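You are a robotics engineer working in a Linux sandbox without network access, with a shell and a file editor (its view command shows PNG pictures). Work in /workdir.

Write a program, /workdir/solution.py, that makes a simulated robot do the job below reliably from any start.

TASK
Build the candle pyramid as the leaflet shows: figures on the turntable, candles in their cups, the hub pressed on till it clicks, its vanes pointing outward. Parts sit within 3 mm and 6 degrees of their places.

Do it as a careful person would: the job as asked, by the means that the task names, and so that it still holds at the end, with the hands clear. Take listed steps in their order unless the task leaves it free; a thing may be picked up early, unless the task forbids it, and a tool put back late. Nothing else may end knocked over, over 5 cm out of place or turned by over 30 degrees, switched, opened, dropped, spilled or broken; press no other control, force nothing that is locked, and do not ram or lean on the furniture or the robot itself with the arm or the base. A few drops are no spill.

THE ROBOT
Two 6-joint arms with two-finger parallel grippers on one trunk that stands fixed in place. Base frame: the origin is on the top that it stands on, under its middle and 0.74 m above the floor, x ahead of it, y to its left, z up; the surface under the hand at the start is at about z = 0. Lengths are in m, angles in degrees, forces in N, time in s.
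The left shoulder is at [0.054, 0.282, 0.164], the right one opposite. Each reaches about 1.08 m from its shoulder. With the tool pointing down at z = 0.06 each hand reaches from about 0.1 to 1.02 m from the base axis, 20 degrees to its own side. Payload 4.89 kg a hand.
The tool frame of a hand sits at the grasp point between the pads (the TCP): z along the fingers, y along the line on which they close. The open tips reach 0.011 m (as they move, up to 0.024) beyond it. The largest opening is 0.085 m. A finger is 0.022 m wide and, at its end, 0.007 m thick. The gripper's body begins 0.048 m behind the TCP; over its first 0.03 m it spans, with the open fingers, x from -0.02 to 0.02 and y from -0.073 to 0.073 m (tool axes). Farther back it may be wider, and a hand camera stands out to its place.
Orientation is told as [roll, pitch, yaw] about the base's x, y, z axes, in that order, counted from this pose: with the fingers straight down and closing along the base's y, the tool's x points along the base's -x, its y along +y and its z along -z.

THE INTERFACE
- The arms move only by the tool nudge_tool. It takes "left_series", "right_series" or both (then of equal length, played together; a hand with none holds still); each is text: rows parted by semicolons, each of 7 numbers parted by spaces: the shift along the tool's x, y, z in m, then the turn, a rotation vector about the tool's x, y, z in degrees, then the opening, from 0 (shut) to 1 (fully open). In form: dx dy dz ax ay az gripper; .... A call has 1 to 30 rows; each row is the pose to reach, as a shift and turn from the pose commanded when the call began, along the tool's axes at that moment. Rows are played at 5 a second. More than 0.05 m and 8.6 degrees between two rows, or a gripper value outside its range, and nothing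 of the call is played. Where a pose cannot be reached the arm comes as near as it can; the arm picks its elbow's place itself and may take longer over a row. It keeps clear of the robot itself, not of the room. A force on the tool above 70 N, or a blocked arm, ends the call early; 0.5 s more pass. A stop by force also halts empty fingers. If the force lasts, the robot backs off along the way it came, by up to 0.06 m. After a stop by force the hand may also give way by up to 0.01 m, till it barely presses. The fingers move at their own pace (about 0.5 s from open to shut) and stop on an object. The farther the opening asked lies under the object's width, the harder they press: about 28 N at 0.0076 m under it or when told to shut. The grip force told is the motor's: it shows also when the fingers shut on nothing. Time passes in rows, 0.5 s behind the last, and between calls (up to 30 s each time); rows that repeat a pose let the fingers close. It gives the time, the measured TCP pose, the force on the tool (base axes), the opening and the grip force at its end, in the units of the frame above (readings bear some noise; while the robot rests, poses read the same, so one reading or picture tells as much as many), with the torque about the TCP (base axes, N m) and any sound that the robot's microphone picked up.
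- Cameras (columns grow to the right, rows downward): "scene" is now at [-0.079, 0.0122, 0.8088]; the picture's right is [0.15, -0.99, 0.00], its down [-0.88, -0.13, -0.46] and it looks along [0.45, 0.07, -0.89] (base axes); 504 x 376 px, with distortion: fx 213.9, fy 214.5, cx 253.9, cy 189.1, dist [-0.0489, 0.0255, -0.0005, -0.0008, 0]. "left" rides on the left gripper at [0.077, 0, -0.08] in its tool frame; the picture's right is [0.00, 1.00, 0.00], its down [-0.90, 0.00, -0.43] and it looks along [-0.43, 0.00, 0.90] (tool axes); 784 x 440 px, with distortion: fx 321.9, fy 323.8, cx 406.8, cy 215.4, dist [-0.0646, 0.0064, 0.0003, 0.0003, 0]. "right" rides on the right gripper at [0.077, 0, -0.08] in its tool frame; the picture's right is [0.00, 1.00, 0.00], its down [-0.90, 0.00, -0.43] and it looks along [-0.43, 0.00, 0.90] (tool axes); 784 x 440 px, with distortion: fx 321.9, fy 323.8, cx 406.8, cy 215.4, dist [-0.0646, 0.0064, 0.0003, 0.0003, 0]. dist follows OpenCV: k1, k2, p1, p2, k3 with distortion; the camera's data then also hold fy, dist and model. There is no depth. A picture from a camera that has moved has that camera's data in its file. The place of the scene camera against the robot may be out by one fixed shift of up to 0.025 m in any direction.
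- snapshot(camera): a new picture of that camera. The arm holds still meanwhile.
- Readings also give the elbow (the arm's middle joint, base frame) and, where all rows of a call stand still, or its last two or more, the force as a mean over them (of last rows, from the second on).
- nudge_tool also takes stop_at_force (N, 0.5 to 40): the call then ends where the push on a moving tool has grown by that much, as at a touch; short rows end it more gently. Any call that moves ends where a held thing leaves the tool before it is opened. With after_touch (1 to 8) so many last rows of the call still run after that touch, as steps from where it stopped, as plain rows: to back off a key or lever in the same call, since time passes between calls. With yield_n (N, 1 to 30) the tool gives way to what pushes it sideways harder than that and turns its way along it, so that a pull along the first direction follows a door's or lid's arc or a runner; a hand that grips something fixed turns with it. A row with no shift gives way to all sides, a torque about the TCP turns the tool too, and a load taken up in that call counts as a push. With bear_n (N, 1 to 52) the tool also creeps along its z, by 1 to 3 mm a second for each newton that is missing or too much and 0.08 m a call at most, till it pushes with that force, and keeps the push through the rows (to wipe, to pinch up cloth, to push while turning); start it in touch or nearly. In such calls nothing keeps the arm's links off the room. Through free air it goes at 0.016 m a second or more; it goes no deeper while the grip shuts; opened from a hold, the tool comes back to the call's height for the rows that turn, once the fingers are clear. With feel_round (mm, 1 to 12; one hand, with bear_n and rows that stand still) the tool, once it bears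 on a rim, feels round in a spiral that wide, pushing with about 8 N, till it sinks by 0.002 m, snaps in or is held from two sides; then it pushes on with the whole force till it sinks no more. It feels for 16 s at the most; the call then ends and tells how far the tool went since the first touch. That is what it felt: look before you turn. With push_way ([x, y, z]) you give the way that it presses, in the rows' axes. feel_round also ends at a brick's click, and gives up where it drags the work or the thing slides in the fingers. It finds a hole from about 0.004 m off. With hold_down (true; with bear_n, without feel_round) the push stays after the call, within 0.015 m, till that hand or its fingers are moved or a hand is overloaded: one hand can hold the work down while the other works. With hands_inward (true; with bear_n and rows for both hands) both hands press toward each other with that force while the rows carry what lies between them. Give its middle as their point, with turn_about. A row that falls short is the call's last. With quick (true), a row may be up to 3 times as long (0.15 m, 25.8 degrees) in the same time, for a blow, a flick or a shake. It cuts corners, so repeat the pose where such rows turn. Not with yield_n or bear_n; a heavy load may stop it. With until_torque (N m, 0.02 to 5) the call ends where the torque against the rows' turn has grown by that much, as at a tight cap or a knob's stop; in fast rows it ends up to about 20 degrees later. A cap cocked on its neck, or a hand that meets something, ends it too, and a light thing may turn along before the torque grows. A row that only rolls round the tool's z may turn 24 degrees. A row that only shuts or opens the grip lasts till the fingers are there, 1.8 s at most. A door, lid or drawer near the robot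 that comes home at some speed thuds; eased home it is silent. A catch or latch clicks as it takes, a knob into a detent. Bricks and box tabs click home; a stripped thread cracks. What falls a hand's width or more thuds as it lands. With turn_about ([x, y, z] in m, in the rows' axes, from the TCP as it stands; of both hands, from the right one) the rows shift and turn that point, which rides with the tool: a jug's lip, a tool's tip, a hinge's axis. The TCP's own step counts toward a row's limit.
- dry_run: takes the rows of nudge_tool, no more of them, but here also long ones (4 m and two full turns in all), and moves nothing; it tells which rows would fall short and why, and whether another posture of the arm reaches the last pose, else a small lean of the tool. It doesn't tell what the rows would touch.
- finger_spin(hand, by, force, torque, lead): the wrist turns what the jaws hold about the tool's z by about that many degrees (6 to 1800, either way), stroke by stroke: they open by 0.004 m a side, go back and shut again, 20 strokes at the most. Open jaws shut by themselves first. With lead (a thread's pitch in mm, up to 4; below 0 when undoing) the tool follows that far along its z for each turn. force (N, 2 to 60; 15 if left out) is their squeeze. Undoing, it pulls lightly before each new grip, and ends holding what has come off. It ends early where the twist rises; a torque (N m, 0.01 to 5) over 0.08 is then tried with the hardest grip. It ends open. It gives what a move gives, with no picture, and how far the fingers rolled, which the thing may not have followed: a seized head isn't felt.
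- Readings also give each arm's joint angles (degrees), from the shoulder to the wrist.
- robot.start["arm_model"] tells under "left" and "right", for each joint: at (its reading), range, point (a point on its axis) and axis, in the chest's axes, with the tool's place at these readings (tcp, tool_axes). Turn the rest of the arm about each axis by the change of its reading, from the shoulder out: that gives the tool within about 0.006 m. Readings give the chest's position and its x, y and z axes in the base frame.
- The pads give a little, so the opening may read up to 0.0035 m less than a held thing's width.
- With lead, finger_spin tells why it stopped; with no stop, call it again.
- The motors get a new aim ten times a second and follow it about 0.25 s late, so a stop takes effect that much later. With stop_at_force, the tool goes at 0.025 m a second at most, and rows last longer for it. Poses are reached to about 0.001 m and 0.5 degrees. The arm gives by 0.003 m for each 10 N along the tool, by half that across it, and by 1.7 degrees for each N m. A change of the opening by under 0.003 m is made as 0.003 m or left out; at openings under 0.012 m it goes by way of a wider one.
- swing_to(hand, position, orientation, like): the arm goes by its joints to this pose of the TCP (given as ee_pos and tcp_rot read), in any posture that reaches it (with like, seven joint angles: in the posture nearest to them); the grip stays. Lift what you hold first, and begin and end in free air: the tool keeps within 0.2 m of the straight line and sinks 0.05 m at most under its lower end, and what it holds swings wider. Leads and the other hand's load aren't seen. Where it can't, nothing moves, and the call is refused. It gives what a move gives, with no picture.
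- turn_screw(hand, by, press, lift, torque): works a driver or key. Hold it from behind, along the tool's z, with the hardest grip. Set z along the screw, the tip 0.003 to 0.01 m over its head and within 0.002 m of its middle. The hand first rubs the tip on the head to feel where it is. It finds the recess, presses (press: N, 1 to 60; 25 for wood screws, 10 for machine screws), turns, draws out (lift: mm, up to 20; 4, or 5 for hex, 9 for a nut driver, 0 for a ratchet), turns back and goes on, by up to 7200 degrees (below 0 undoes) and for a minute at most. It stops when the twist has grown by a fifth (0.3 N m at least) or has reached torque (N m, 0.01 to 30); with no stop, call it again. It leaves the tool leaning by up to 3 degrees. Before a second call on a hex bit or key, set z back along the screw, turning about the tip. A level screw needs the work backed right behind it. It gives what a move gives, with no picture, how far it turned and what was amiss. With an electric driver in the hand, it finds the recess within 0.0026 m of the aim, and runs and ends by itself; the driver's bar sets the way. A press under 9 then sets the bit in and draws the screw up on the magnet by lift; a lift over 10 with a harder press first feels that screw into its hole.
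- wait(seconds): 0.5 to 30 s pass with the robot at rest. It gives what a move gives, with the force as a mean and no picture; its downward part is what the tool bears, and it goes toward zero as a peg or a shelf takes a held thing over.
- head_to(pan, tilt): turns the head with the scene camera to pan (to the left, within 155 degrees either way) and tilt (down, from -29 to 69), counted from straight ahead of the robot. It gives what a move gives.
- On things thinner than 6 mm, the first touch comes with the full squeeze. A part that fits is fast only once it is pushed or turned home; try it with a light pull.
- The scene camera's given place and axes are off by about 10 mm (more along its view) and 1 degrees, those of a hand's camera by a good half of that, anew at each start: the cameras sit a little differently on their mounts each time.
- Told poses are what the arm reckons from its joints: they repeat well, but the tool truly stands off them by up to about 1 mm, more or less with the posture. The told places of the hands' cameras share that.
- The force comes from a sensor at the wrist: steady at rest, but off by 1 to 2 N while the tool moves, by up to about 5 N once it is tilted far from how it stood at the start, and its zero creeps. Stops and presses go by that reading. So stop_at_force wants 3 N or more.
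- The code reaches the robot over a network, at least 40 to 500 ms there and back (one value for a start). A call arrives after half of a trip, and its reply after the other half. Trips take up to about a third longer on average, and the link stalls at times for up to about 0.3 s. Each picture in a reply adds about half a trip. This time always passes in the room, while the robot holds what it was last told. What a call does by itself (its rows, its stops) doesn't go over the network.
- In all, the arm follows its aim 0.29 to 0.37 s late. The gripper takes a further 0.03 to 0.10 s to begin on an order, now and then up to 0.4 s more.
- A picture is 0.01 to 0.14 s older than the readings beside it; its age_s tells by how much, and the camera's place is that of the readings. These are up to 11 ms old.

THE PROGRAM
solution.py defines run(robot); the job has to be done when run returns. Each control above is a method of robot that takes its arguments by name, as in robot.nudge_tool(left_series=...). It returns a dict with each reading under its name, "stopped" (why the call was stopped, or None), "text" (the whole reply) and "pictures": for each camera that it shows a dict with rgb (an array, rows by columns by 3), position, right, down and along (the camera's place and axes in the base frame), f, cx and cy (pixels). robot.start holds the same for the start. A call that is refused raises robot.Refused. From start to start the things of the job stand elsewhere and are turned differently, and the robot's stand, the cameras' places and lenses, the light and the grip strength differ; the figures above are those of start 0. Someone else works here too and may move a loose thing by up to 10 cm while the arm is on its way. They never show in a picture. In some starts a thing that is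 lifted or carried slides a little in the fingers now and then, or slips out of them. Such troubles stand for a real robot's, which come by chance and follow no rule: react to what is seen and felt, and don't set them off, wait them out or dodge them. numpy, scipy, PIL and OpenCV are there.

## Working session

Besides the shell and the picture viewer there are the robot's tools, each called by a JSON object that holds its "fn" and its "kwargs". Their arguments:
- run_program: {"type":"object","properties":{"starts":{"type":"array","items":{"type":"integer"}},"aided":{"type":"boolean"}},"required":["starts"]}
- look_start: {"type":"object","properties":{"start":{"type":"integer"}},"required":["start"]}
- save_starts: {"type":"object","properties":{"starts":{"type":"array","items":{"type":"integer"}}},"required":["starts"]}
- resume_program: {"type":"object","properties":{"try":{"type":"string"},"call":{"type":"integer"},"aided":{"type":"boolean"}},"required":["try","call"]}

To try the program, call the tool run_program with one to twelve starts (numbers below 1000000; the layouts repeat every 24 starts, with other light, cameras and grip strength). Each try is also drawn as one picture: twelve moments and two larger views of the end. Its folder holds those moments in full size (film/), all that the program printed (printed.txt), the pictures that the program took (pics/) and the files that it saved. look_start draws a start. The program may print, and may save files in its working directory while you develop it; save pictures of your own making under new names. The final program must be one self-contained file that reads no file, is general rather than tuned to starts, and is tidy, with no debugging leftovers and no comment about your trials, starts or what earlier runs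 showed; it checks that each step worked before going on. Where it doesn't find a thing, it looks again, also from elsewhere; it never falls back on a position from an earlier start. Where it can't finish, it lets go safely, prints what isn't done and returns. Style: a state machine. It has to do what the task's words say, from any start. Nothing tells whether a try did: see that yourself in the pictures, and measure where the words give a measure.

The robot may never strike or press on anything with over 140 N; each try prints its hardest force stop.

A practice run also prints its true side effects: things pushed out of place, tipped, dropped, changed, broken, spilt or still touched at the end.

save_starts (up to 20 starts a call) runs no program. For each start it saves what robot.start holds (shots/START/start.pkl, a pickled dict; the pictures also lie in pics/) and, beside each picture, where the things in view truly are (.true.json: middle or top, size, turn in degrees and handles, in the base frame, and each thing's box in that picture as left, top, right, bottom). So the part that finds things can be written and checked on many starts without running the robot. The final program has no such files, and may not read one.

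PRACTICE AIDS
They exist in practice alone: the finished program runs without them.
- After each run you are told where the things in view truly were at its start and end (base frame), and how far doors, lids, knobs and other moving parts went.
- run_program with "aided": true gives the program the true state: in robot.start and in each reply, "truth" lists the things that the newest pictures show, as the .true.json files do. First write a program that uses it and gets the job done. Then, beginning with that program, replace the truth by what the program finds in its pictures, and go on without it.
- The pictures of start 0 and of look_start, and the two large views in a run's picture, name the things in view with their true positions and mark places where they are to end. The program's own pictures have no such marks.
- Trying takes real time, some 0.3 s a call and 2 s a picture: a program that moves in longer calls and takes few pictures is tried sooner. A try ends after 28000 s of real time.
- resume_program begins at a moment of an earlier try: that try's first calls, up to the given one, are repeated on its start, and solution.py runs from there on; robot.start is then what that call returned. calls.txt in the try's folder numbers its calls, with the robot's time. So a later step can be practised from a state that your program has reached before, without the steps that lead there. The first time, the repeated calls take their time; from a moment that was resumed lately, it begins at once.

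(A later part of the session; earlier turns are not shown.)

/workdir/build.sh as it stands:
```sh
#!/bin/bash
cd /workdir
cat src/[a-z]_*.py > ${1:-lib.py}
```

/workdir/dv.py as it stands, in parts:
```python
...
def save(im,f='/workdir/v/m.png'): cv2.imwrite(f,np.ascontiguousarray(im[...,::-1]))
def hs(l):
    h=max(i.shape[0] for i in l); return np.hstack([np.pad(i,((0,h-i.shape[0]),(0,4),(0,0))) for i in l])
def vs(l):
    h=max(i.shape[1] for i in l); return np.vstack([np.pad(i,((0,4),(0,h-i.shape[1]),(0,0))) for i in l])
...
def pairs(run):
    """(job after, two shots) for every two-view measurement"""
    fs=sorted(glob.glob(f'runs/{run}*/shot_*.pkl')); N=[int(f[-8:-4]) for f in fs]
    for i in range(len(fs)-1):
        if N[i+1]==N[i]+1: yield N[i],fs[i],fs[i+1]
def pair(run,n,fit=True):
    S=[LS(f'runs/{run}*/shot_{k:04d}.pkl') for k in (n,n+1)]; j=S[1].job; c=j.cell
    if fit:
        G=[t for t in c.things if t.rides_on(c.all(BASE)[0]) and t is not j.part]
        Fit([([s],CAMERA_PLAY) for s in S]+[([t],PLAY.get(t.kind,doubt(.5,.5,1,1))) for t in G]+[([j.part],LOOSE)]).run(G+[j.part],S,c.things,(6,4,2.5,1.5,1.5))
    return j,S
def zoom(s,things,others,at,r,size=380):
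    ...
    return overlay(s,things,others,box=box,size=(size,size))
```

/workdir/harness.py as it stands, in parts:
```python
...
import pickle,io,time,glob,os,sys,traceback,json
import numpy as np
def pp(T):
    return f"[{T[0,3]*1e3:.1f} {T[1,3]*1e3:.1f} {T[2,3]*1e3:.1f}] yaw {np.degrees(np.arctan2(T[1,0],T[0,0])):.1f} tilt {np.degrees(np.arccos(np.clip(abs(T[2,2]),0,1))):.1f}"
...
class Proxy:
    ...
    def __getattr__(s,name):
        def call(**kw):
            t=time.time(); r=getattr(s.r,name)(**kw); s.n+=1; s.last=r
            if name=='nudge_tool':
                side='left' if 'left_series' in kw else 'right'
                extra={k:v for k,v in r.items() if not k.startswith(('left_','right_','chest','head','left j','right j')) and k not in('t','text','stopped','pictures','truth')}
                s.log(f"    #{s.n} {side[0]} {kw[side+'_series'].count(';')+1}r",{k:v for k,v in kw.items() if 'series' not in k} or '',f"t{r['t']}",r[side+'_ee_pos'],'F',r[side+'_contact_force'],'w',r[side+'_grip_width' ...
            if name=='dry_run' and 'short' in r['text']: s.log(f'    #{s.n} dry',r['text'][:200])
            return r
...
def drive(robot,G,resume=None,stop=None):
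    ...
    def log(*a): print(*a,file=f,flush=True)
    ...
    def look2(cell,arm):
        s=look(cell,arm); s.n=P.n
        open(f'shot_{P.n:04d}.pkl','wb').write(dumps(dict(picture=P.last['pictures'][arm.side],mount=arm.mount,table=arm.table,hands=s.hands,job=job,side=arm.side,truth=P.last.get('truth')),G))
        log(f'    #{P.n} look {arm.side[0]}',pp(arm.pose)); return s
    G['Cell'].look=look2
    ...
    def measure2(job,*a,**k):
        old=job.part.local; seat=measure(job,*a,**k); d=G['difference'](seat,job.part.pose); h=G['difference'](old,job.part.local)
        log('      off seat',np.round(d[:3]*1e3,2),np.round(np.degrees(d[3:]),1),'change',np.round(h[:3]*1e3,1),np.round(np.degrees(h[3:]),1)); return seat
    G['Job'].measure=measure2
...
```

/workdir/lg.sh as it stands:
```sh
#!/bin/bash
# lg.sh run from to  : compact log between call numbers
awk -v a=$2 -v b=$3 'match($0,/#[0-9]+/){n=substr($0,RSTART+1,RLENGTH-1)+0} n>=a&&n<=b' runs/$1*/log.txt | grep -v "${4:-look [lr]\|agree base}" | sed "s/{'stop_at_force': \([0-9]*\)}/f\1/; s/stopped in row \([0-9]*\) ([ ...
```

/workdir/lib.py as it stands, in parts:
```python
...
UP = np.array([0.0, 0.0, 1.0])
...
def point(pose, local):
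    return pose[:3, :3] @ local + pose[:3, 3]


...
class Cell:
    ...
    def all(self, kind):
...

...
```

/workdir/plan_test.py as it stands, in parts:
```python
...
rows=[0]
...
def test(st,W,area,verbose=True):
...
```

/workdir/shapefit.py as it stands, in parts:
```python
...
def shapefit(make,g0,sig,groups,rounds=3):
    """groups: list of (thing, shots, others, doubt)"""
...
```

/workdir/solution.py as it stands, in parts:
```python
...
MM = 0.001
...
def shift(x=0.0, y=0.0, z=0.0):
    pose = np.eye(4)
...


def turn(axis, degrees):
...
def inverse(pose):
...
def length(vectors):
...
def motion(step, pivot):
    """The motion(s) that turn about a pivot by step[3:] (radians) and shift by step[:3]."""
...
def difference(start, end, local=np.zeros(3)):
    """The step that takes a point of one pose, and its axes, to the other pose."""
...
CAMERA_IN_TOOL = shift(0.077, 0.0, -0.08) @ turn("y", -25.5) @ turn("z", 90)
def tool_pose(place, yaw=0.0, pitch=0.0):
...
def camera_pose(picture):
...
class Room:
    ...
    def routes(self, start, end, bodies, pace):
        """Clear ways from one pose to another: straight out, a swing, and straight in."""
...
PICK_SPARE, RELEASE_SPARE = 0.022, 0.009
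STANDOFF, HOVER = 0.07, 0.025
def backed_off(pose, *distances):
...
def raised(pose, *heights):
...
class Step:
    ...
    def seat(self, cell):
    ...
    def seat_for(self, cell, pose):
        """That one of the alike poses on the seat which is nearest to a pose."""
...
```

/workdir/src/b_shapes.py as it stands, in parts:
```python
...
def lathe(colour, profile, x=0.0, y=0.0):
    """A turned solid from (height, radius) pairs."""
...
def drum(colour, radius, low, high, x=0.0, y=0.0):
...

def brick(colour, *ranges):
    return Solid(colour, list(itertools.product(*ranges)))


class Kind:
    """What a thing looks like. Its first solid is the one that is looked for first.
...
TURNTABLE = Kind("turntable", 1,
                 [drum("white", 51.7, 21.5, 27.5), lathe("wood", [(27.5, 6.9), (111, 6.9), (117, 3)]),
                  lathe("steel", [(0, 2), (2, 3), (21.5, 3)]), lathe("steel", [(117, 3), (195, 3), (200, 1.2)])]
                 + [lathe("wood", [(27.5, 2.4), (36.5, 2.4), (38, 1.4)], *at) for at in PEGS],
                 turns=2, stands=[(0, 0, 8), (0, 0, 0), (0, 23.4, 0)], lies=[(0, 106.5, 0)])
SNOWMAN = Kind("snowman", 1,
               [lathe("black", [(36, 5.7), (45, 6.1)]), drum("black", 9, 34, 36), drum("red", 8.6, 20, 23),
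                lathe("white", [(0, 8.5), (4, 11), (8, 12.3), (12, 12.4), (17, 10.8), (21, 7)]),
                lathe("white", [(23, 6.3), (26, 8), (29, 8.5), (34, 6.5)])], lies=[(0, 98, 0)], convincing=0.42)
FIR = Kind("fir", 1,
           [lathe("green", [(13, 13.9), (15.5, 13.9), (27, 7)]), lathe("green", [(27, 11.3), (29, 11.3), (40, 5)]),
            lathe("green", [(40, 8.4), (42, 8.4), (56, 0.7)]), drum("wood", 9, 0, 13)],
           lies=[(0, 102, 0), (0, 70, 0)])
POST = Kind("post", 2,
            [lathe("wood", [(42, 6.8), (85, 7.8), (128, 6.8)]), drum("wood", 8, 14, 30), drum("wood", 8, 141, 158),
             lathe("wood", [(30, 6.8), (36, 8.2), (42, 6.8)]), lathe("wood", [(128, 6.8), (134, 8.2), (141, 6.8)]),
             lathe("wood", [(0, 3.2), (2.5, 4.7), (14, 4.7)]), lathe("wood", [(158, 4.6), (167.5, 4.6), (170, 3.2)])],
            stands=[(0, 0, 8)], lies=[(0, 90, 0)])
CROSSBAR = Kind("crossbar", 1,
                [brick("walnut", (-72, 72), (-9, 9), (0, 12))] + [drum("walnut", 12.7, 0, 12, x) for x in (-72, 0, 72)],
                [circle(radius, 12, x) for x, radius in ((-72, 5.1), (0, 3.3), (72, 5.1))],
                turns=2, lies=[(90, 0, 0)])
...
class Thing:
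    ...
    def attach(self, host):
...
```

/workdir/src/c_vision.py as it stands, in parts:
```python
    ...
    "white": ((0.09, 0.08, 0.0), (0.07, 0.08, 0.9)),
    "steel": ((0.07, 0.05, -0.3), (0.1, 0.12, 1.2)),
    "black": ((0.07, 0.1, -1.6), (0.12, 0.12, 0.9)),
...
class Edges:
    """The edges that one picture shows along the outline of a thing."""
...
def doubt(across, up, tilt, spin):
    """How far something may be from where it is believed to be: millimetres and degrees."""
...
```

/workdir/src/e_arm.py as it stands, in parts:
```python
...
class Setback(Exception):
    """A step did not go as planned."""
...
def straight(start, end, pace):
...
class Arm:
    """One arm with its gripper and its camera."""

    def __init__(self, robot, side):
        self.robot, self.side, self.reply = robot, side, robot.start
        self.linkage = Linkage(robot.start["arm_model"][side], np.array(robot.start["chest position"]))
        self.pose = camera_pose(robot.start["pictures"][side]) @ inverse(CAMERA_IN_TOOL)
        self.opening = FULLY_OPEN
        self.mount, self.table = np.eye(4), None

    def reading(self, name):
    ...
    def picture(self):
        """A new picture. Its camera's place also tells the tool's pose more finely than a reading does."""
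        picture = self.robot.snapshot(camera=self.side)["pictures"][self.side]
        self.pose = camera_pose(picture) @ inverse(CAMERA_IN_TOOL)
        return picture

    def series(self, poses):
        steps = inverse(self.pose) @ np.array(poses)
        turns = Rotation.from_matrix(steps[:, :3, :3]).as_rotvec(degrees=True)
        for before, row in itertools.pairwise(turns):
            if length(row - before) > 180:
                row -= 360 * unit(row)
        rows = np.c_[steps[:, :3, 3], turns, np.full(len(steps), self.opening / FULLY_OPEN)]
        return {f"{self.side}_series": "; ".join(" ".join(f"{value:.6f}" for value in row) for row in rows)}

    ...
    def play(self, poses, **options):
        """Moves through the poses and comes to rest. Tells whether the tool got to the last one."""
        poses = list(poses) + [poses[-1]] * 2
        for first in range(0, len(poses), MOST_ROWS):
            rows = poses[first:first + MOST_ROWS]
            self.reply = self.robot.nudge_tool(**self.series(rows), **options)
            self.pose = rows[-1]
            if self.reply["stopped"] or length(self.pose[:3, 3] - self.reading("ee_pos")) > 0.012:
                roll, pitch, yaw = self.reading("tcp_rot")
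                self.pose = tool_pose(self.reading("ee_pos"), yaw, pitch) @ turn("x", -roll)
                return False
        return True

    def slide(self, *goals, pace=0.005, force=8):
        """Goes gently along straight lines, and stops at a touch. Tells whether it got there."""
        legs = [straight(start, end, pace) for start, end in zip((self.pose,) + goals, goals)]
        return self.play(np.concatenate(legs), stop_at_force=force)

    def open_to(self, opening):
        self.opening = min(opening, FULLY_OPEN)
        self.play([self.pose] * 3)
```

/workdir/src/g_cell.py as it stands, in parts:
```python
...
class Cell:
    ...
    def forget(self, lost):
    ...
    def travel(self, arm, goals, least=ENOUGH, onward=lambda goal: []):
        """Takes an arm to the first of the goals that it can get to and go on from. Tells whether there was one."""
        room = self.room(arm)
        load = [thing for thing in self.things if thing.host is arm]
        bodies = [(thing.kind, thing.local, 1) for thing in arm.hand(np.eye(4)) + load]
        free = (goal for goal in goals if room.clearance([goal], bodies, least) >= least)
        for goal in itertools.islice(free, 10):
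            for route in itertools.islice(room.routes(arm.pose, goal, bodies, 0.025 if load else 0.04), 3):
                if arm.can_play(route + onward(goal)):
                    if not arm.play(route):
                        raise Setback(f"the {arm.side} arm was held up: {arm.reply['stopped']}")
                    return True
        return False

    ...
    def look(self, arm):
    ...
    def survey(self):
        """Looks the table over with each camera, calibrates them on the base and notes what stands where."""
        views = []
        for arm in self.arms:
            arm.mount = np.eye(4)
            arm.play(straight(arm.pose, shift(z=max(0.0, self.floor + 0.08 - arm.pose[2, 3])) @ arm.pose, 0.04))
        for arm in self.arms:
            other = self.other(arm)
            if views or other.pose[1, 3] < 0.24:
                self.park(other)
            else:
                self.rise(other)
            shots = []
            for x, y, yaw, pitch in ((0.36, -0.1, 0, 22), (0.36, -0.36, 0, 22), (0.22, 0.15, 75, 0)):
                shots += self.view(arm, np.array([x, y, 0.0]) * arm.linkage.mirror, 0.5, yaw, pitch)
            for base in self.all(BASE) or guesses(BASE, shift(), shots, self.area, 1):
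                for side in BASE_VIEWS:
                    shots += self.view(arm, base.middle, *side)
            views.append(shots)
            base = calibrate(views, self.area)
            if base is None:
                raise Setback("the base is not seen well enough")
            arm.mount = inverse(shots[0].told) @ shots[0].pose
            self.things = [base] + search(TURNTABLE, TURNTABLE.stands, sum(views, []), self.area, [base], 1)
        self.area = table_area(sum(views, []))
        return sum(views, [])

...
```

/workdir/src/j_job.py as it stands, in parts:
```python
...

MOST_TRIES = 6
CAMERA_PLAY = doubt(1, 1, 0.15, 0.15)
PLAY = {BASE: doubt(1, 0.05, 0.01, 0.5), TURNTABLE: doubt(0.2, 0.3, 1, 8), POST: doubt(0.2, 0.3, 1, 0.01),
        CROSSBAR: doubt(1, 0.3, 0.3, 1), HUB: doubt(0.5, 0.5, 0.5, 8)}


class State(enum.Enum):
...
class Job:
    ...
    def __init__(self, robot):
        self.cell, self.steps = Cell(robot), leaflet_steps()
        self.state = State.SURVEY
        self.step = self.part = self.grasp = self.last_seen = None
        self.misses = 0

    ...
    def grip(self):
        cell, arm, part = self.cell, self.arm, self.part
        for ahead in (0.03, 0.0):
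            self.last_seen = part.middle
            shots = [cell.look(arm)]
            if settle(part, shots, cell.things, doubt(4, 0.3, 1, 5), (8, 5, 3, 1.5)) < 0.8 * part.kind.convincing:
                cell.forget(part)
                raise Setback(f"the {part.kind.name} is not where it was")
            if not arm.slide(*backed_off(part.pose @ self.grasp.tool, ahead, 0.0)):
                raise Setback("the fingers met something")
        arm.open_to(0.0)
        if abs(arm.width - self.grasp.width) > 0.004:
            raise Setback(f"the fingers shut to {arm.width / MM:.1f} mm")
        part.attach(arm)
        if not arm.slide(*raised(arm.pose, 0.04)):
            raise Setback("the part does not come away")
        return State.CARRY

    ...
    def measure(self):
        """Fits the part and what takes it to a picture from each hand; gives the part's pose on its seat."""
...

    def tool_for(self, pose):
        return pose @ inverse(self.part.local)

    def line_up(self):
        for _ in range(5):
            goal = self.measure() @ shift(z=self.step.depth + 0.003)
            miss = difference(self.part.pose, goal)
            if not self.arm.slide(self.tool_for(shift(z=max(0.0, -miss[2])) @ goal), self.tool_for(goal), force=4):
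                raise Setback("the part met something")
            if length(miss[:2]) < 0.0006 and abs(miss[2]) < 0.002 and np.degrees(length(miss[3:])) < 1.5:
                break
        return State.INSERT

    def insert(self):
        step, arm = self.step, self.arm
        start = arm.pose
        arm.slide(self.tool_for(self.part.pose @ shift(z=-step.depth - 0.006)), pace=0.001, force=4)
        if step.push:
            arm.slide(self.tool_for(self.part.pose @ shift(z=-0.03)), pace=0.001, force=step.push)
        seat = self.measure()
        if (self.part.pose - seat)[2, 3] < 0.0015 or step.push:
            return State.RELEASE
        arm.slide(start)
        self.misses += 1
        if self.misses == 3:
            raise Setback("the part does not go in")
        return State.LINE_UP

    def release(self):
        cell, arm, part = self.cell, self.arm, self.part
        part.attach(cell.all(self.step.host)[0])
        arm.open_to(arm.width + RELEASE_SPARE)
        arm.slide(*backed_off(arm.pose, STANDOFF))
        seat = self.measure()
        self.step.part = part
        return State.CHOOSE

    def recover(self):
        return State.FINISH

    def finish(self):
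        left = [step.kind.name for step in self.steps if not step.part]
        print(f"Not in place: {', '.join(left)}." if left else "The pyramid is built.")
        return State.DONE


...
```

View /workdir/v/m.png

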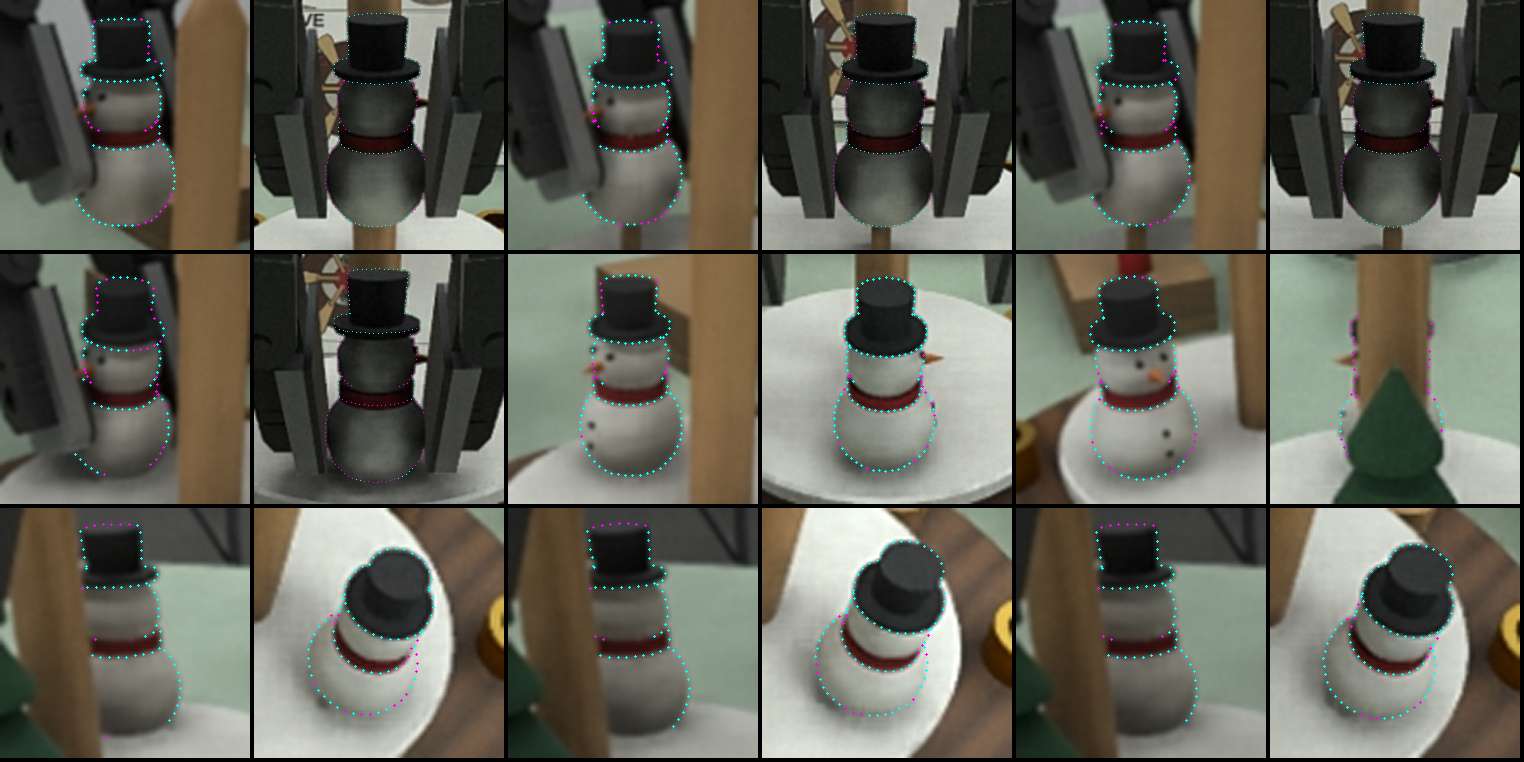

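```bash
cd /workdir && python3 - <<'E'
p='src/b_shapes.py'; s=open(p).read()
a=s.index('SNOWMAN = '); b=s.index('FIR = ')
s=s[:a]+'''SNOWMAN = Kind("snowman", 1,
               [lathe("black", [(35.5, 5.9), (45, 6.45)]), drum("black", 9.4, 34, 35.5), drum("red", 8.75, 18.6, 22),
                ball("snow", 12.5, 9.1, 0, 21), ball("snow", 9.05, 27, 22, 34.5)], lies=[(0, 98, 0)], convincing=0.5)
'''+s[b:]
s=s.replace('''def brick(''','''def ball(colour, radius, centre, low, high):
    angles = np.linspace(*np.arcsin((np.array([low, high]) - centre) / radius), 8)
    return lathe(colour, zip(centre + radius * np.sin(angles), radius * np.cos(angles)))


def brick(''')
open(p,'w').write(s)
p='src/c_vision.py'; s=open(p).read()
s=s.replace('''    "steel":''','''    "snow": ((0.08, 0.07, -0.5), (0.08, 0.09, 1.4)),
    "steel":''')
open(p,'w').write(s)
E
./build.sh; cat > t4.py <<'E'
from shapefit import *
P=[(n,*pair('012',n)) for n,a,b in pairs('012')]
def groups(K,d,sel=lambda j:True): 
    G=[(T,S,j.cell.things,d) for n,j,S in P if sel(j) for T in j.cell.all(K) if T.host]
    return [g for g in G if min(len(Edges(s,g[0],g[2],2).points) for s in g[1])>40]
def fir(g): return Kind('fir',1,[lathe("green", [(g[0], g[1]), (g[2], g[1]), (g[4], g[3])]), lathe("green", [(g[4], g[5]), (g[6], g[5]), (g[8], g[7])]),lathe("green", [(g[8], g[9]), (g[10], g[9]), (56, g[11])]), lathe("wood", [(0,g[12]),(g[0],g[13])])])
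def post(g): return Kind('post',2,[lathe("wood", [(42, g[0]), (85, g[1]), (128, g[0])]), drum("wood", g[2], g[3], g[4]), drum("wood", g[2], g[5], g[6]),
             lathe("wood", [(g[4], g[0]), (g[8], g[7]), (42, g[0])]), lathe("wood", [(128, g[0]), (g[9], g[7]), (g[5], g[0])]),
             lathe("wood", [(0, g[10]), (g[11], g[12]), (g[3], g[12])]), lathe("wood", [(g[6], g[13]), (g[14], g[13]), (170, g[15])])])
G1=groups(FIR,doubt(1,1,2,1))[:10]; G2=groups(POST,doubt(1,1,1,1))[::2]
shapefit(fir,[13,13.9,15.5,7,27,11.3,29,5,40,8.4,42,.7,9,9],1,G1,3)
shapefit(post,[6.8,7.8,8,14,30,141,158,8.2,36,134,3.2,2.5,4.7,4.6,167.5,3.2],1,G2,3)
save(vs([hs([zoom(s,[T],O,T.middle,.035,250) for T,S,O,d in G1[1:6:2] for s in S]),hs([zoom(s,[T],O,point(T.pose,UP*.02),.03,250) for T,S,O,d in G2[0:6:2] for s in S])]))
E
OMP_NUM_THREADS=1 python3 t4.py
```

```text
0.117 [13.06, 14.36, 15.22, 6.61, 27.17, 11.41, 29.06, 4.82, 40.21, 8.41, 42.11, 0.82, 8.85, 8.84]
0.227 [7.0, 8.01, 7.88, 15.52, 29.1, 141.18, 157.45, 8.08, 35.5, 133.91, 4.15, 1.45, 4.82, 5.0, 167.66, 3.73]
```

View /workdir/v/m.png

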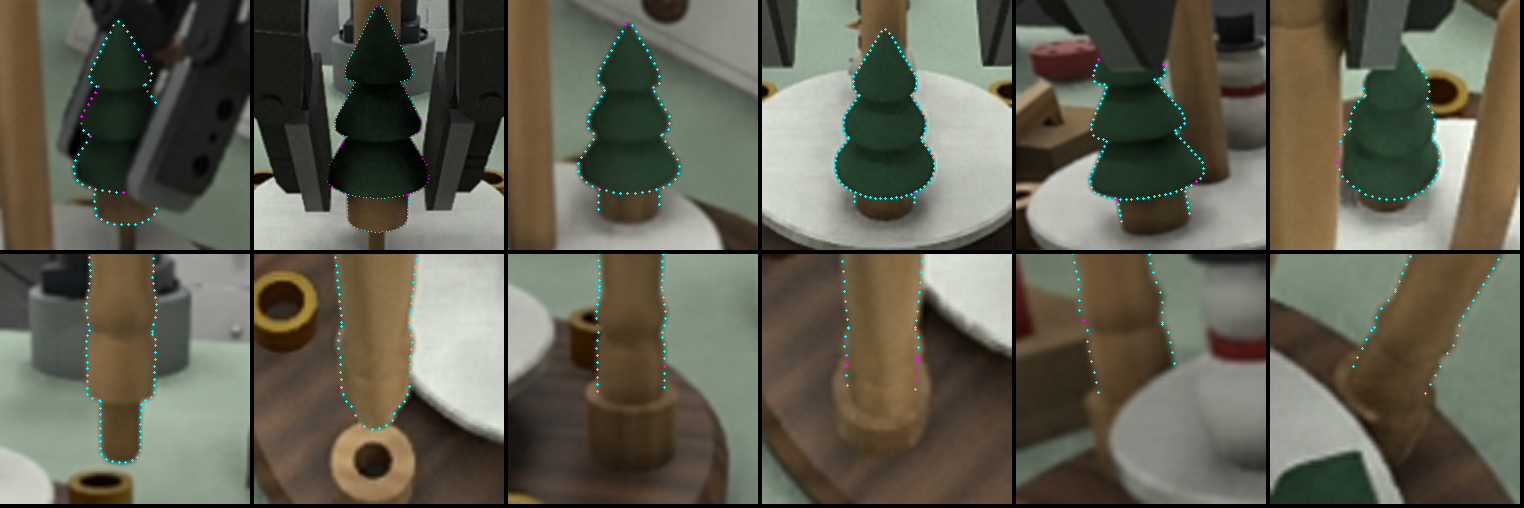

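```bash
cd /workdir
python3 - <<'E'
p='src/b_shapes.py'; s=open(p).read()
a=s.index('FIR = '); b=s.index('CROSSBAR = ')
s=s[:a]+'''FIR = Kind("fir", 1,
           [lathe("green", [(13, 14.3), (15.1, 14.3), (27, 6.7)]), lathe("green", [(27, 11.4), (29, 11.4), (40, 4.9)]),
            lathe("green", [(40, 8.4), (42, 8.4), (56, 0.8)]), drum("wood", 8.9, 0, 13)],
           lies=[(0, 102, 0), (0, 70, 0)])
POST = Kind("post", 2,
            [lathe("wood", [(42, 7), (85, 8), (128, 7)]), drum("wood", 7.9, 16, 30), drum("wood", 7.9, 141, 158),
             lathe("wood", [(30, 7), (36, 8.1), (42, 7)]), lathe("wood", [(128, 7), (134.5, 8.1), (141, 7)]),
             lathe("wood", [(0.3, 4), (1.8, 4.8), (16, 4.8)]), lathe("wood", [(158, 5), (168.2, 5), (170.3, 3.7)])],
            stands=[(0, 0, 8)], lies=[(0, 90, 0)])
'''+s[b:]
open(p,'w').write(s)

p='src/e_arm.py'; s=open(p).read()
s=s.replace('''    """One arm with its gripper and its camera."""
''','''    """One arm with its gripper and its camera. aim is the commanded pose of the tool, pose the true one."""
''')
s=s.replace('''        self.pose = camera_pose(robot.start''','''        self.aim = self.pose = camera_pose(robot.start''')
s=s.replace('''        self.pose = camera_pose(picture) @ inverse(CAMERA_IN_TOOL)
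        return picture
''','''        self.found_at(camera_pose(picture) @ inverse(CAMERA_IN_TOOL))
        return picture

    def found_at(self, pose):
        """Takes note of a measured pose. The tool lands within a millimetre of its aim, now here and now there."""
        self.aim, self.pose = shift(*np.clip(0.85 * (self.aim - pose)[:3, 3], -MM, MM)) @ pose, pose
''')
s=s.replace("steps = inverse(self.pose) @","steps = inverse(self.aim) @")
s=s.replace('''            self.pose = rows[-1]
            if self.reply["stopped"] or length(self.pose[:3, 3] - self.reading("ee_pos")) > 0.012:
                roll, pitch, yaw = self.reading("tcp_rot")
                self.pose = tool_pose(self.reading("ee_pos"), yaw, pitch) @ turn("x", -roll)
                return False
''','''            self.aim = self.pose = rows[-1]
            place, (roll, pitch, yaw) = self.reading("ee_pos"), self.reading("tcp_rot")
            if self.reply["stopped"] or "out of reach" in self.reply["text"] or length(self.aim[:3, 3] - place) > 0.015:
                self.aim = min(rows, key=lambda row: length(row[:3, 3] - place))
                self.found_at(tool_pose(place, yaw, pitch) @ turn("x", -roll))
                return False
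''')
s=s.replace("zip((self.pose,) + goals","zip((self.aim,) + goals").replace("self.play([self.pose] * 3)","self.play([self.aim] * 3)")
open(p,'w').write(s)

p='src/g_cell.py'; s=open(p).read()
s=s.replace("room.routes(arm.pose,","room.routes(arm.aim,")
s=s.replace("arm.play(straight(arm.pose, shift(z=max(0.0, self.floor + 0.08 - arm.pose[2, 3])) @ arm.pose, 0.04))","arm.play(straight(arm.aim, shift(z=max(0.0, self.floor + 0.08 - arm.aim[2, 3])) @ arm.aim, 0.04))")
open(p,'w').write(s)

p='src/j_job.py'; s=open(p).read()
a=s.index('    def tool_for('); b=s.index('    def finish(')
s=s[:a]+'''    def tool_for(self, pose):
        return pose @ inverse(self.part.local)

    def mouth(self, depth):
        """The part's pose where it is about to go onto or into what takes it, so far from its seat."""
        pose = self.step.seat_for(self.cell, self.part.pose) @ shift(z=depth)
        if self.part.kind is CROSSBAR:
            guides = self.cell.all(TURNTABLE if depth == self.step.depth else POST)
            tips = np.array([point(thing.pose, thing.kind.corners.max(0) * UP) for thing in guides])
            along, across, _ = (tips[-1] - tips[0]) @ pose[:3, :3]
            pose = pose @ turn("z", np.degrees(across / along) if along else 0.0)
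            pose[:2, 3] = tips.mean(0)[:2]
        return pose

    def bring_to(self, depth):
        """Lines the part up just over a rim. The last bit is made by a tilt, which the arm does more finely."""
        arm = self.arm
        for _ in range(5):
            self.measure()
            goal = shift(z=OVER_RIM) @ self.mouth(depth)
            miss = difference(self.part.pose, goal)
            if length(miss[:2]) < 0.9 * MM and abs(miss[2]) < 1.5 * MM and np.degrees(length(miss[3:])) < 1.5:
                lever = self.part.pose[:3, 3] - arm.pose[:3, 3]
                aside = np.r_[miss[:2] + np.array(FEELERS[self.misses]) * MM, 0.0] * (self.part.kind is not CROSSBAR)
                return motion(np.r_[0, 0, 0, np.cross(lever, aside) / (lever @ lever)], arm.aim[:3, 3]) @ arm.aim
            if not arm.slide(*raised(self.tool_for(goal), max(0.0, -miss[2]), 0.0), force=TOUCH):
                break
        raise Setback(f"the {self.part.kind.name} does not line up")

    def line_up(self):
        self.entry = self.bring_to(self.step.depth)
        if self.part.kind is CROSSBAR:
            threaded = shift(z=-0.012) @ self.entry
            over_posts = self.tool_for(shift(z=OVER_RIM) @ self.mouth(POST_TENON))
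            if not self.arm.slide(threaded, over_posts, pace=MM, force=TOUCH):
                return self.missed()
            self.entry = self.bring_to(POST_TENON)
        return State.INSERT

    def missed(self):
        self.arm.slide(self.entry)
        self.misses += 1
        if self.misses == len(FEELERS):
            raise Setback(f"the {self.part.kind.name} does not go in")
        return State.LINE_UP

    def height(self):
        return (self.part.pose - self.step.seat(self.cell))[2, 3]

    def insert(self):
        step, arm = self.step, self.arm
        home = self.tool_for(self.mouth(0.0))
        arm.slide(*raised(self.entry, 0.0, -2 * OVER_RIM), *raised(home, -0.003), pace=MM, force=TOUCH)
        if (self.entry - arm.pose)[2, 3] < 2 * OVER_RIM:
            return self.missed()
        if step.push or self.height() > SEATED:
            arm.slide(*raised(arm.aim, -self.height() - 0.015), pace=MM, force=step.push or 12)
        self.measure()
        return State.RELEASE if self.height() < SEATED or step.push else self.missed()

    def release(self):
        cell, arm, part = self.cell, self.arm, self.part
        part.attach(cell.all(self.step.host)[0])
        arm.open_to(arm.width + RELEASE_SPARE)
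        arm.slide(*backed_off(arm.aim, STANDOFF))
        self.measure()
        self.step.part = part
        return State.CHOOSE

    def recover(self):
        cell = self.cell
        if self.part and self.part.host is self.arm:
            if self.arm.width > 0.003:
                return State.FINISH
            self.last_seen = self.part.middle * [1, 1, 0]
            cell.forget(self.part)
        if self.grasp:
            self.arm.open_to(self.grasp.width + PICK_SPARE)
            self.arm.slide(*backed_off(self.arm.aim, STANDOFF))
        return State.CHOOSE

'''+s[b:]
s=s.replace('''MOST_TRIES = 6
''','''MOST_TRIES = 6
TOUCH = 4
OVER_RIM, SEATED, POST_TENON = 0.003, 0.0018, 0.012
FEELERS = [(0, 0), (0, 0), (0.6, 0), (-0.6, 0), (0, 0.6), (0, -0.6)]
''')
s=s.replace("self.grasp = self.last_seen = None","self.grasp = self.entry = self.last_seen = None")
s=s.replace('''        for ahead in (0.03, 0.0):
            self.last_seen = part.middle
            shots = [cell.look(arm)]
''','''        shots = []
        for ahead in (0.03, 0.0):
            self.last_seen = part.middle
            shots = [cell.look(arm)]
''').replace("raised(arm.pose, 0.04)","raised(arm.aim, 0.04)")
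open(p,'w').write(s)
p='harness.py'; s=open(p).read()
s=s.replace("s=look(cell,arm); s.n=P.n","aim=arm.aim; s=look(cell,arm); s.n=P.n").replace("pp(arm.pose)); return s","pp(arm.pose),'off aim',np.round((arm.pose-aim)[:3,3]*1e3,1)); return s")
s=s.replace("'left j','right j')","'left j','right j','stopped in')").replace("import numpy as np","import numpy as np\nnp.set_printoptions(suppress=True)")
open(p,'w').write(s)
E
./dev.sh
```

```text
(no output)
```

{"fn": "run_program", "kwargs": {"starts": [13], "aided": true}}

```text
start 13: the program ran to its end; ended at 879 s after 452 calls; force stops 0; side effects: cp hub is still touched; picture: runs/016_start13/film.png
truly, at the start (base frame, m): pyramid base middle [0.335, 0.022, 0.017], turned -85.0 degrees; turntable middle [0.051, 0.18, 0.093], turned -97.0 degrees; turned fir middle [0.461, 0.169, 0.028], turned -164.0 degrees; snowman middle [0.166, 0.335, 0.023], turned 124.0 degrees; turned post middle [0.38, 0.412, 0.093], turned -97.0 degrees; turned post middle [0.374, 0.367, 0.093], turned -97.0 degrees; small candle middle [0.369, 0.321, 0.044], turned -97.0 degrees; small candle middle [0.363, 0.275, 0.044], turned -97.0 degrees; small candle middle [0.358, 0.23, 0.044], turned -97.0 degrees; small candle middle [0.353, 0.184, 0.044], turned -97.0 degrees; crossbar middle [0.456, -0.317, 0.006], turned -1.0 degrees; fan vane middle [0.29, -0.123, 0.018], turned 0.0 degrees; fan vane middle [0.29, -0.185, 0.018], turned 0.0 degrees; fan vane middle [0.29, -0.247, 0.018], turned 0.0 degrees; fan vane middle [0.475, -0.121, 0.018], turned 1.0 degrees; fan vane middle [0.477, -0.183, 0.018], turned 1.0 degrees
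truly, at the end (base frame, m): pyramid base middle [0.333, 0.023, 0.017], turned -84.0 degrees; turntable middle [0.334, 0.023, 0.116], turned 91.0 degrees; turned fir middle [0.367, 0.023, 0.071], turned -52.0 degrees; snowman middle [0.301, 0.022, 0.066], turned -33.0 degrees; turned post middle [0.34, -0.049, 0.101], turned -81.0 degrees; turned post middle [0.326, 0.094, 0.101], turned 151.0 degrees; small candle middle [0.394, -0.027, 0.052], turned 36.0 degrees; small candle middle [0.284, -0.038, 0.052], turned -125.0 degrees; small candle middle [0.383, 0.083, 0.052], turned -9.0 degrees; small candle middle [0.273, 0.072, 0.052], turned 17.0 degrees; crossbar middle [0.333, 0.023, 0.176], turned 96.0 degrees; fan vane middle [0.29, -0.123, 0.018], turned 0.0 degrees; fan vane middle [0.29, -0.185, 0.018], turned 0.0 degrees; fan vane middle [0.29, -0.247, 0.018], turned 0.0 degrees; fan vane middle [0.475, -0.121, 0.018], turned 1.0 degrees; fan vane middle [0.477, -0.183, 0.018], turned 1.0 degrees
LINE_UP: the hub does not line up
Not in place: hub, vane, vane, vane, vane, vane, vane.
done 10 calls 452 real 724 cpu 98
```

```bash
cd /workdir; grep -n 'LINE_UP.*crossbar\|LINE_UP.*hub\|CHOOSE.*crossbar' runs/016_start13/log.txt; ./lg.sh 016 60 452 '#[0-9]* \(look\|[lr] \)\|agree\|CHOOSE\|APPROACH\|GRIP\|CARRY\|RELEASE\|INSERT' | sed 's/change.*//; s/off seat//; s/real.*//' | tr -s ' ' | tr '\n' ' ' | sed 's/LINE_UP/\n/g'; echo; ./lg.sh 016 440 452 'look'
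```

```text
336:LINE_UP #254 crossbar real 402 cpu 74
394:LINE_UP #274 crossbar real 439 cpu 77
461:CHOOSE #296 crossbar real 474 cpu 81
667:LINE_UP #437 hub real 706 cpu 96
703:PRINT LINE_UP: the hub does not line up

 #92 turntable   [ 4.73 -1.22 42.98] [-2.2 -2.5 0.2]   [ 2.58 -3.86 20.87] [-0.2 -0. 0.1]   [ 0.19 -0.37 20.71] [-0.1 -0. 0.1]   [-0.07 -0.03 -0.55] [-0. -0. 0.1]   [-0.08 -0. -0.49] [-0. 0.2 0.2]  
 #125 snowman   [-0.23 0.99 36.63] [ 0.6 2.2 -0. ]   [ 0.7 0.49 13.97] [ 0.1 0.3 -0. ]   [ 0.24 0.48 -0.15] [0.6 1.3 0. ]   [ 0. 0.58 -0.21] [-0.2 -0.3 -0. ]  
 #155 fir   [-1.13 0.99 36.22] [-1.3 -0.6 -0. ]   [-0.64 0.86 13.68] [ 0.2 -0.3 0. ]   [ 0.1 0.42 -0.13] [ 0.2 -2.3 0. ]   [ 0.15 -0.21 -0.23] [ 0.1 -0.1 -0. ]  
 #185 post   [ 3.65 -2.55 40.76] [-0.8 -0.7 -0. ]   [ 1.14 -0.18 19.55] [-0. 0.1 0. ]   [ 1.13 -0.19 20.14] [-0. 0.1 0. ]   [ 0.91 0.86 20.13] [ 0.2 -0.3 -0. ]   [-0.25 0.39 20.06] [-0. 0.1 0. ]   [-0.25 0.16 -0.19] [0. 0.3 0. ]   [ 0.15 0.17 -0.11] [ 0.1 -0.1 -0. ]  
 #224 post   [-2.56 -0.28 41.8 ] [ 0. -0.4 -0. ]   [-0.74 0.16 18.93] [-0.1 0.1 0. ]   [-0.08 0.23 0.3 ] [ 0.2 -0.2 -0. ]   [-0.15 0.17 0.08] [ 0.1 -0. -0. ]  
 #254 crossbar   [-0.11 1.42 65.86] [ 0.1 -0.3 0.1]   [-0.98 0.2 44.42] [-0. 0.1 0.1]   [ 0.15 0.95 14.49] [-0.2 0.3 0. ]   [ 0.31 1.01 14.43] [ 0. -0.3 0.5]   [-0.67 0.63 14.31] [-0. -0.3 1. ]   [-0.53 1.68 7.24] [4.3 0.1 0.8]  
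 #274 crossbar   [-0.92 0.61 14.52] [ 3.8 -0.1 0.9]   [-1.76 0.18 45.39] [-0.1 -0.2 -0.2]   [ 0.07 0.73 45.28] [-0.3 0.2 0.3]   [ 0.56 0.05 15.29] [0.1 0.1 0.3]   [-0.87 0.56 15.12] [0.1 0.2 0.3]   [-1.16 -0.03 -3.16] [0.2 0.5 0.8]   [-0.38 -0.11 -3.75] [0. 0.5 0.1]  
 #315 candle   [-0.56 -0.57 38.84] [ 0.4 -1. -0. ]   [-0.13 0.14 15.94] [ 0.3 -0.1 -0. ]   [0.41 0.09 0.15] [ 0.2 -1. -0. ]   [-0.25 0.09 -0.66] [-0.2 -0. -0. ]  
 #345 candle   [-1.73 -0.96 37.94] [-0.6 0.7 0. ]   [ 0.03 -0.01 16.71] [-0.1 -0.3 -0. ]   [ 0.29 0.35 -0.68] [0.1 0.4 0. ]   [ 0.52 0.27 -0.91] [-0.2 -0.2 -0. ]  
 #375 candle   [ 0.93 -0.5 39.28] [-0.9 0.1 0. ]   [-0.51 0.72 16.61] [0.9 0.5 0. ]   [-0.03 0.27 -0.65] [-0.5 -0.4 -0. ]   [-0.13 -0.08 -0.87] [-0.1 0.1 0. ]  
 #405 candle   [-0.87 0.64 39.48] [-0.6 0.1 0. ]   [-0.12 0.69 17.19] [0.8 0.1 0. ]   [ 0.48 -0.01 -0.62] [-0.5 -0.7 -0. ]   [ 0.67 0.2 -0.84] [0.4 0.1 0. ]  
 #437 hub   [-2.59 2.53 40.44] [-0.2 -0.6 -1.1]   [-0.97 0.88 18.95] [0.1 0. 1. ]   [-1.13 1. 18.94] [ 0.1 -0.1 1.6]   [-0.94 0.12 18.78] [-0.1 0.4 1. ]   [-0.88 0.28 18.7 ] [ 0. -0.1 0.6]  PRINT 
: the hub does not line up RECOVER #452 hub  FINISH #452 hub  PRINT Not in place: hub, vane, vane, vane, vane, vane, vane. 
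#440 r 8r f4 t871.1 [0.3368, 0.0238, 0.2468] F [0.1, 0.9, -0.2] w 0.0528   
agree base 0.83 [334.1 22.3 -0.1] yaw 95.5 tilt 0.0
agree turntable 0.86 [334.3 22.4 15.6] yaw -75.0 tilt 0.1
agree hub 0.93 [333.6 23.0 218.6] yaw -13.9 tilt 0.2
off seat [-0.97  0.88 18.95] [0.1 0.  1. ] change [-0.  -0.   0.1] [-0. -0. -0.]
#443 r 4r f4 t873.2 [0.3368, 0.0237, 0.2467] F [0.0, 0.5, -0.1] w 0.0528   
agree base 0.82 [334.1 22.2 -0.1] yaw 95.5 tilt 0.0
agree turntable 0.86 [334.3 22.3 15.6] yaw -76.6 tilt 0.2
agree hub 0.92 [333.6 23.0 218.5] yaw -14.9 tilt 0.2
off seat [-1.13  1.   18.94] [ 0.1 -0.1  1.6] change [ 0.1  0.1 -0.3] [-0.  0.  0.]
#446 r 4r f4 t875.3 [0.3374, 0.0227, 0.2467] F [-0.3, 0.7, -0.1] w 0.0528   
agree base 0.82 [334.0 22.2 -0.1] yaw 95.5 tilt 0.0
agree turntable 0.88 [334.1 22.3 15.6] yaw -77.5 tilt 0.2
agree hub 0.92 [333.6 22.0 218.4] yaw -16.4 tilt 0.6
off seat [-0.94  0.12 18.78] [-0.1  0.4  1. ] change [0.4 0.1 0.2] [-0.  0. -0.]
#449 r 4r f4 t877.4 [0.3373, 0.0226, 0.2467] F [0.0, 0.8, -0.4] w 0.0528   
agree base 0.83 [334.1 22.1 -0.1] yaw 95.5 tilt 0.0
agree turntable 0.86 [334.2 22.3 15.6] yaw -78.0 tilt 0.2
agree hub 0.92 [333.9 22.1 218.3] yaw -17.5 tilt 0.2
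off seat [-0.88  0.28 18.7 ] [ 0.  -0.1  0.6] change [-0.4 -0.  -0.1] [0. 0. 0.]
#452 r 4r f4 t879.5 [0.3373, 0.0225, 0.2465] F [0.1, 0.3, -0.3] w 0.0528   
PRINT LINE_UP: the hub does not line up
RECOVER #452 hub real 724 cpu 98
FINISH #452 hub real 724 cpu 98
PRINT Not in place: hub, vane, vane, vane, vane, vane, vane.
```

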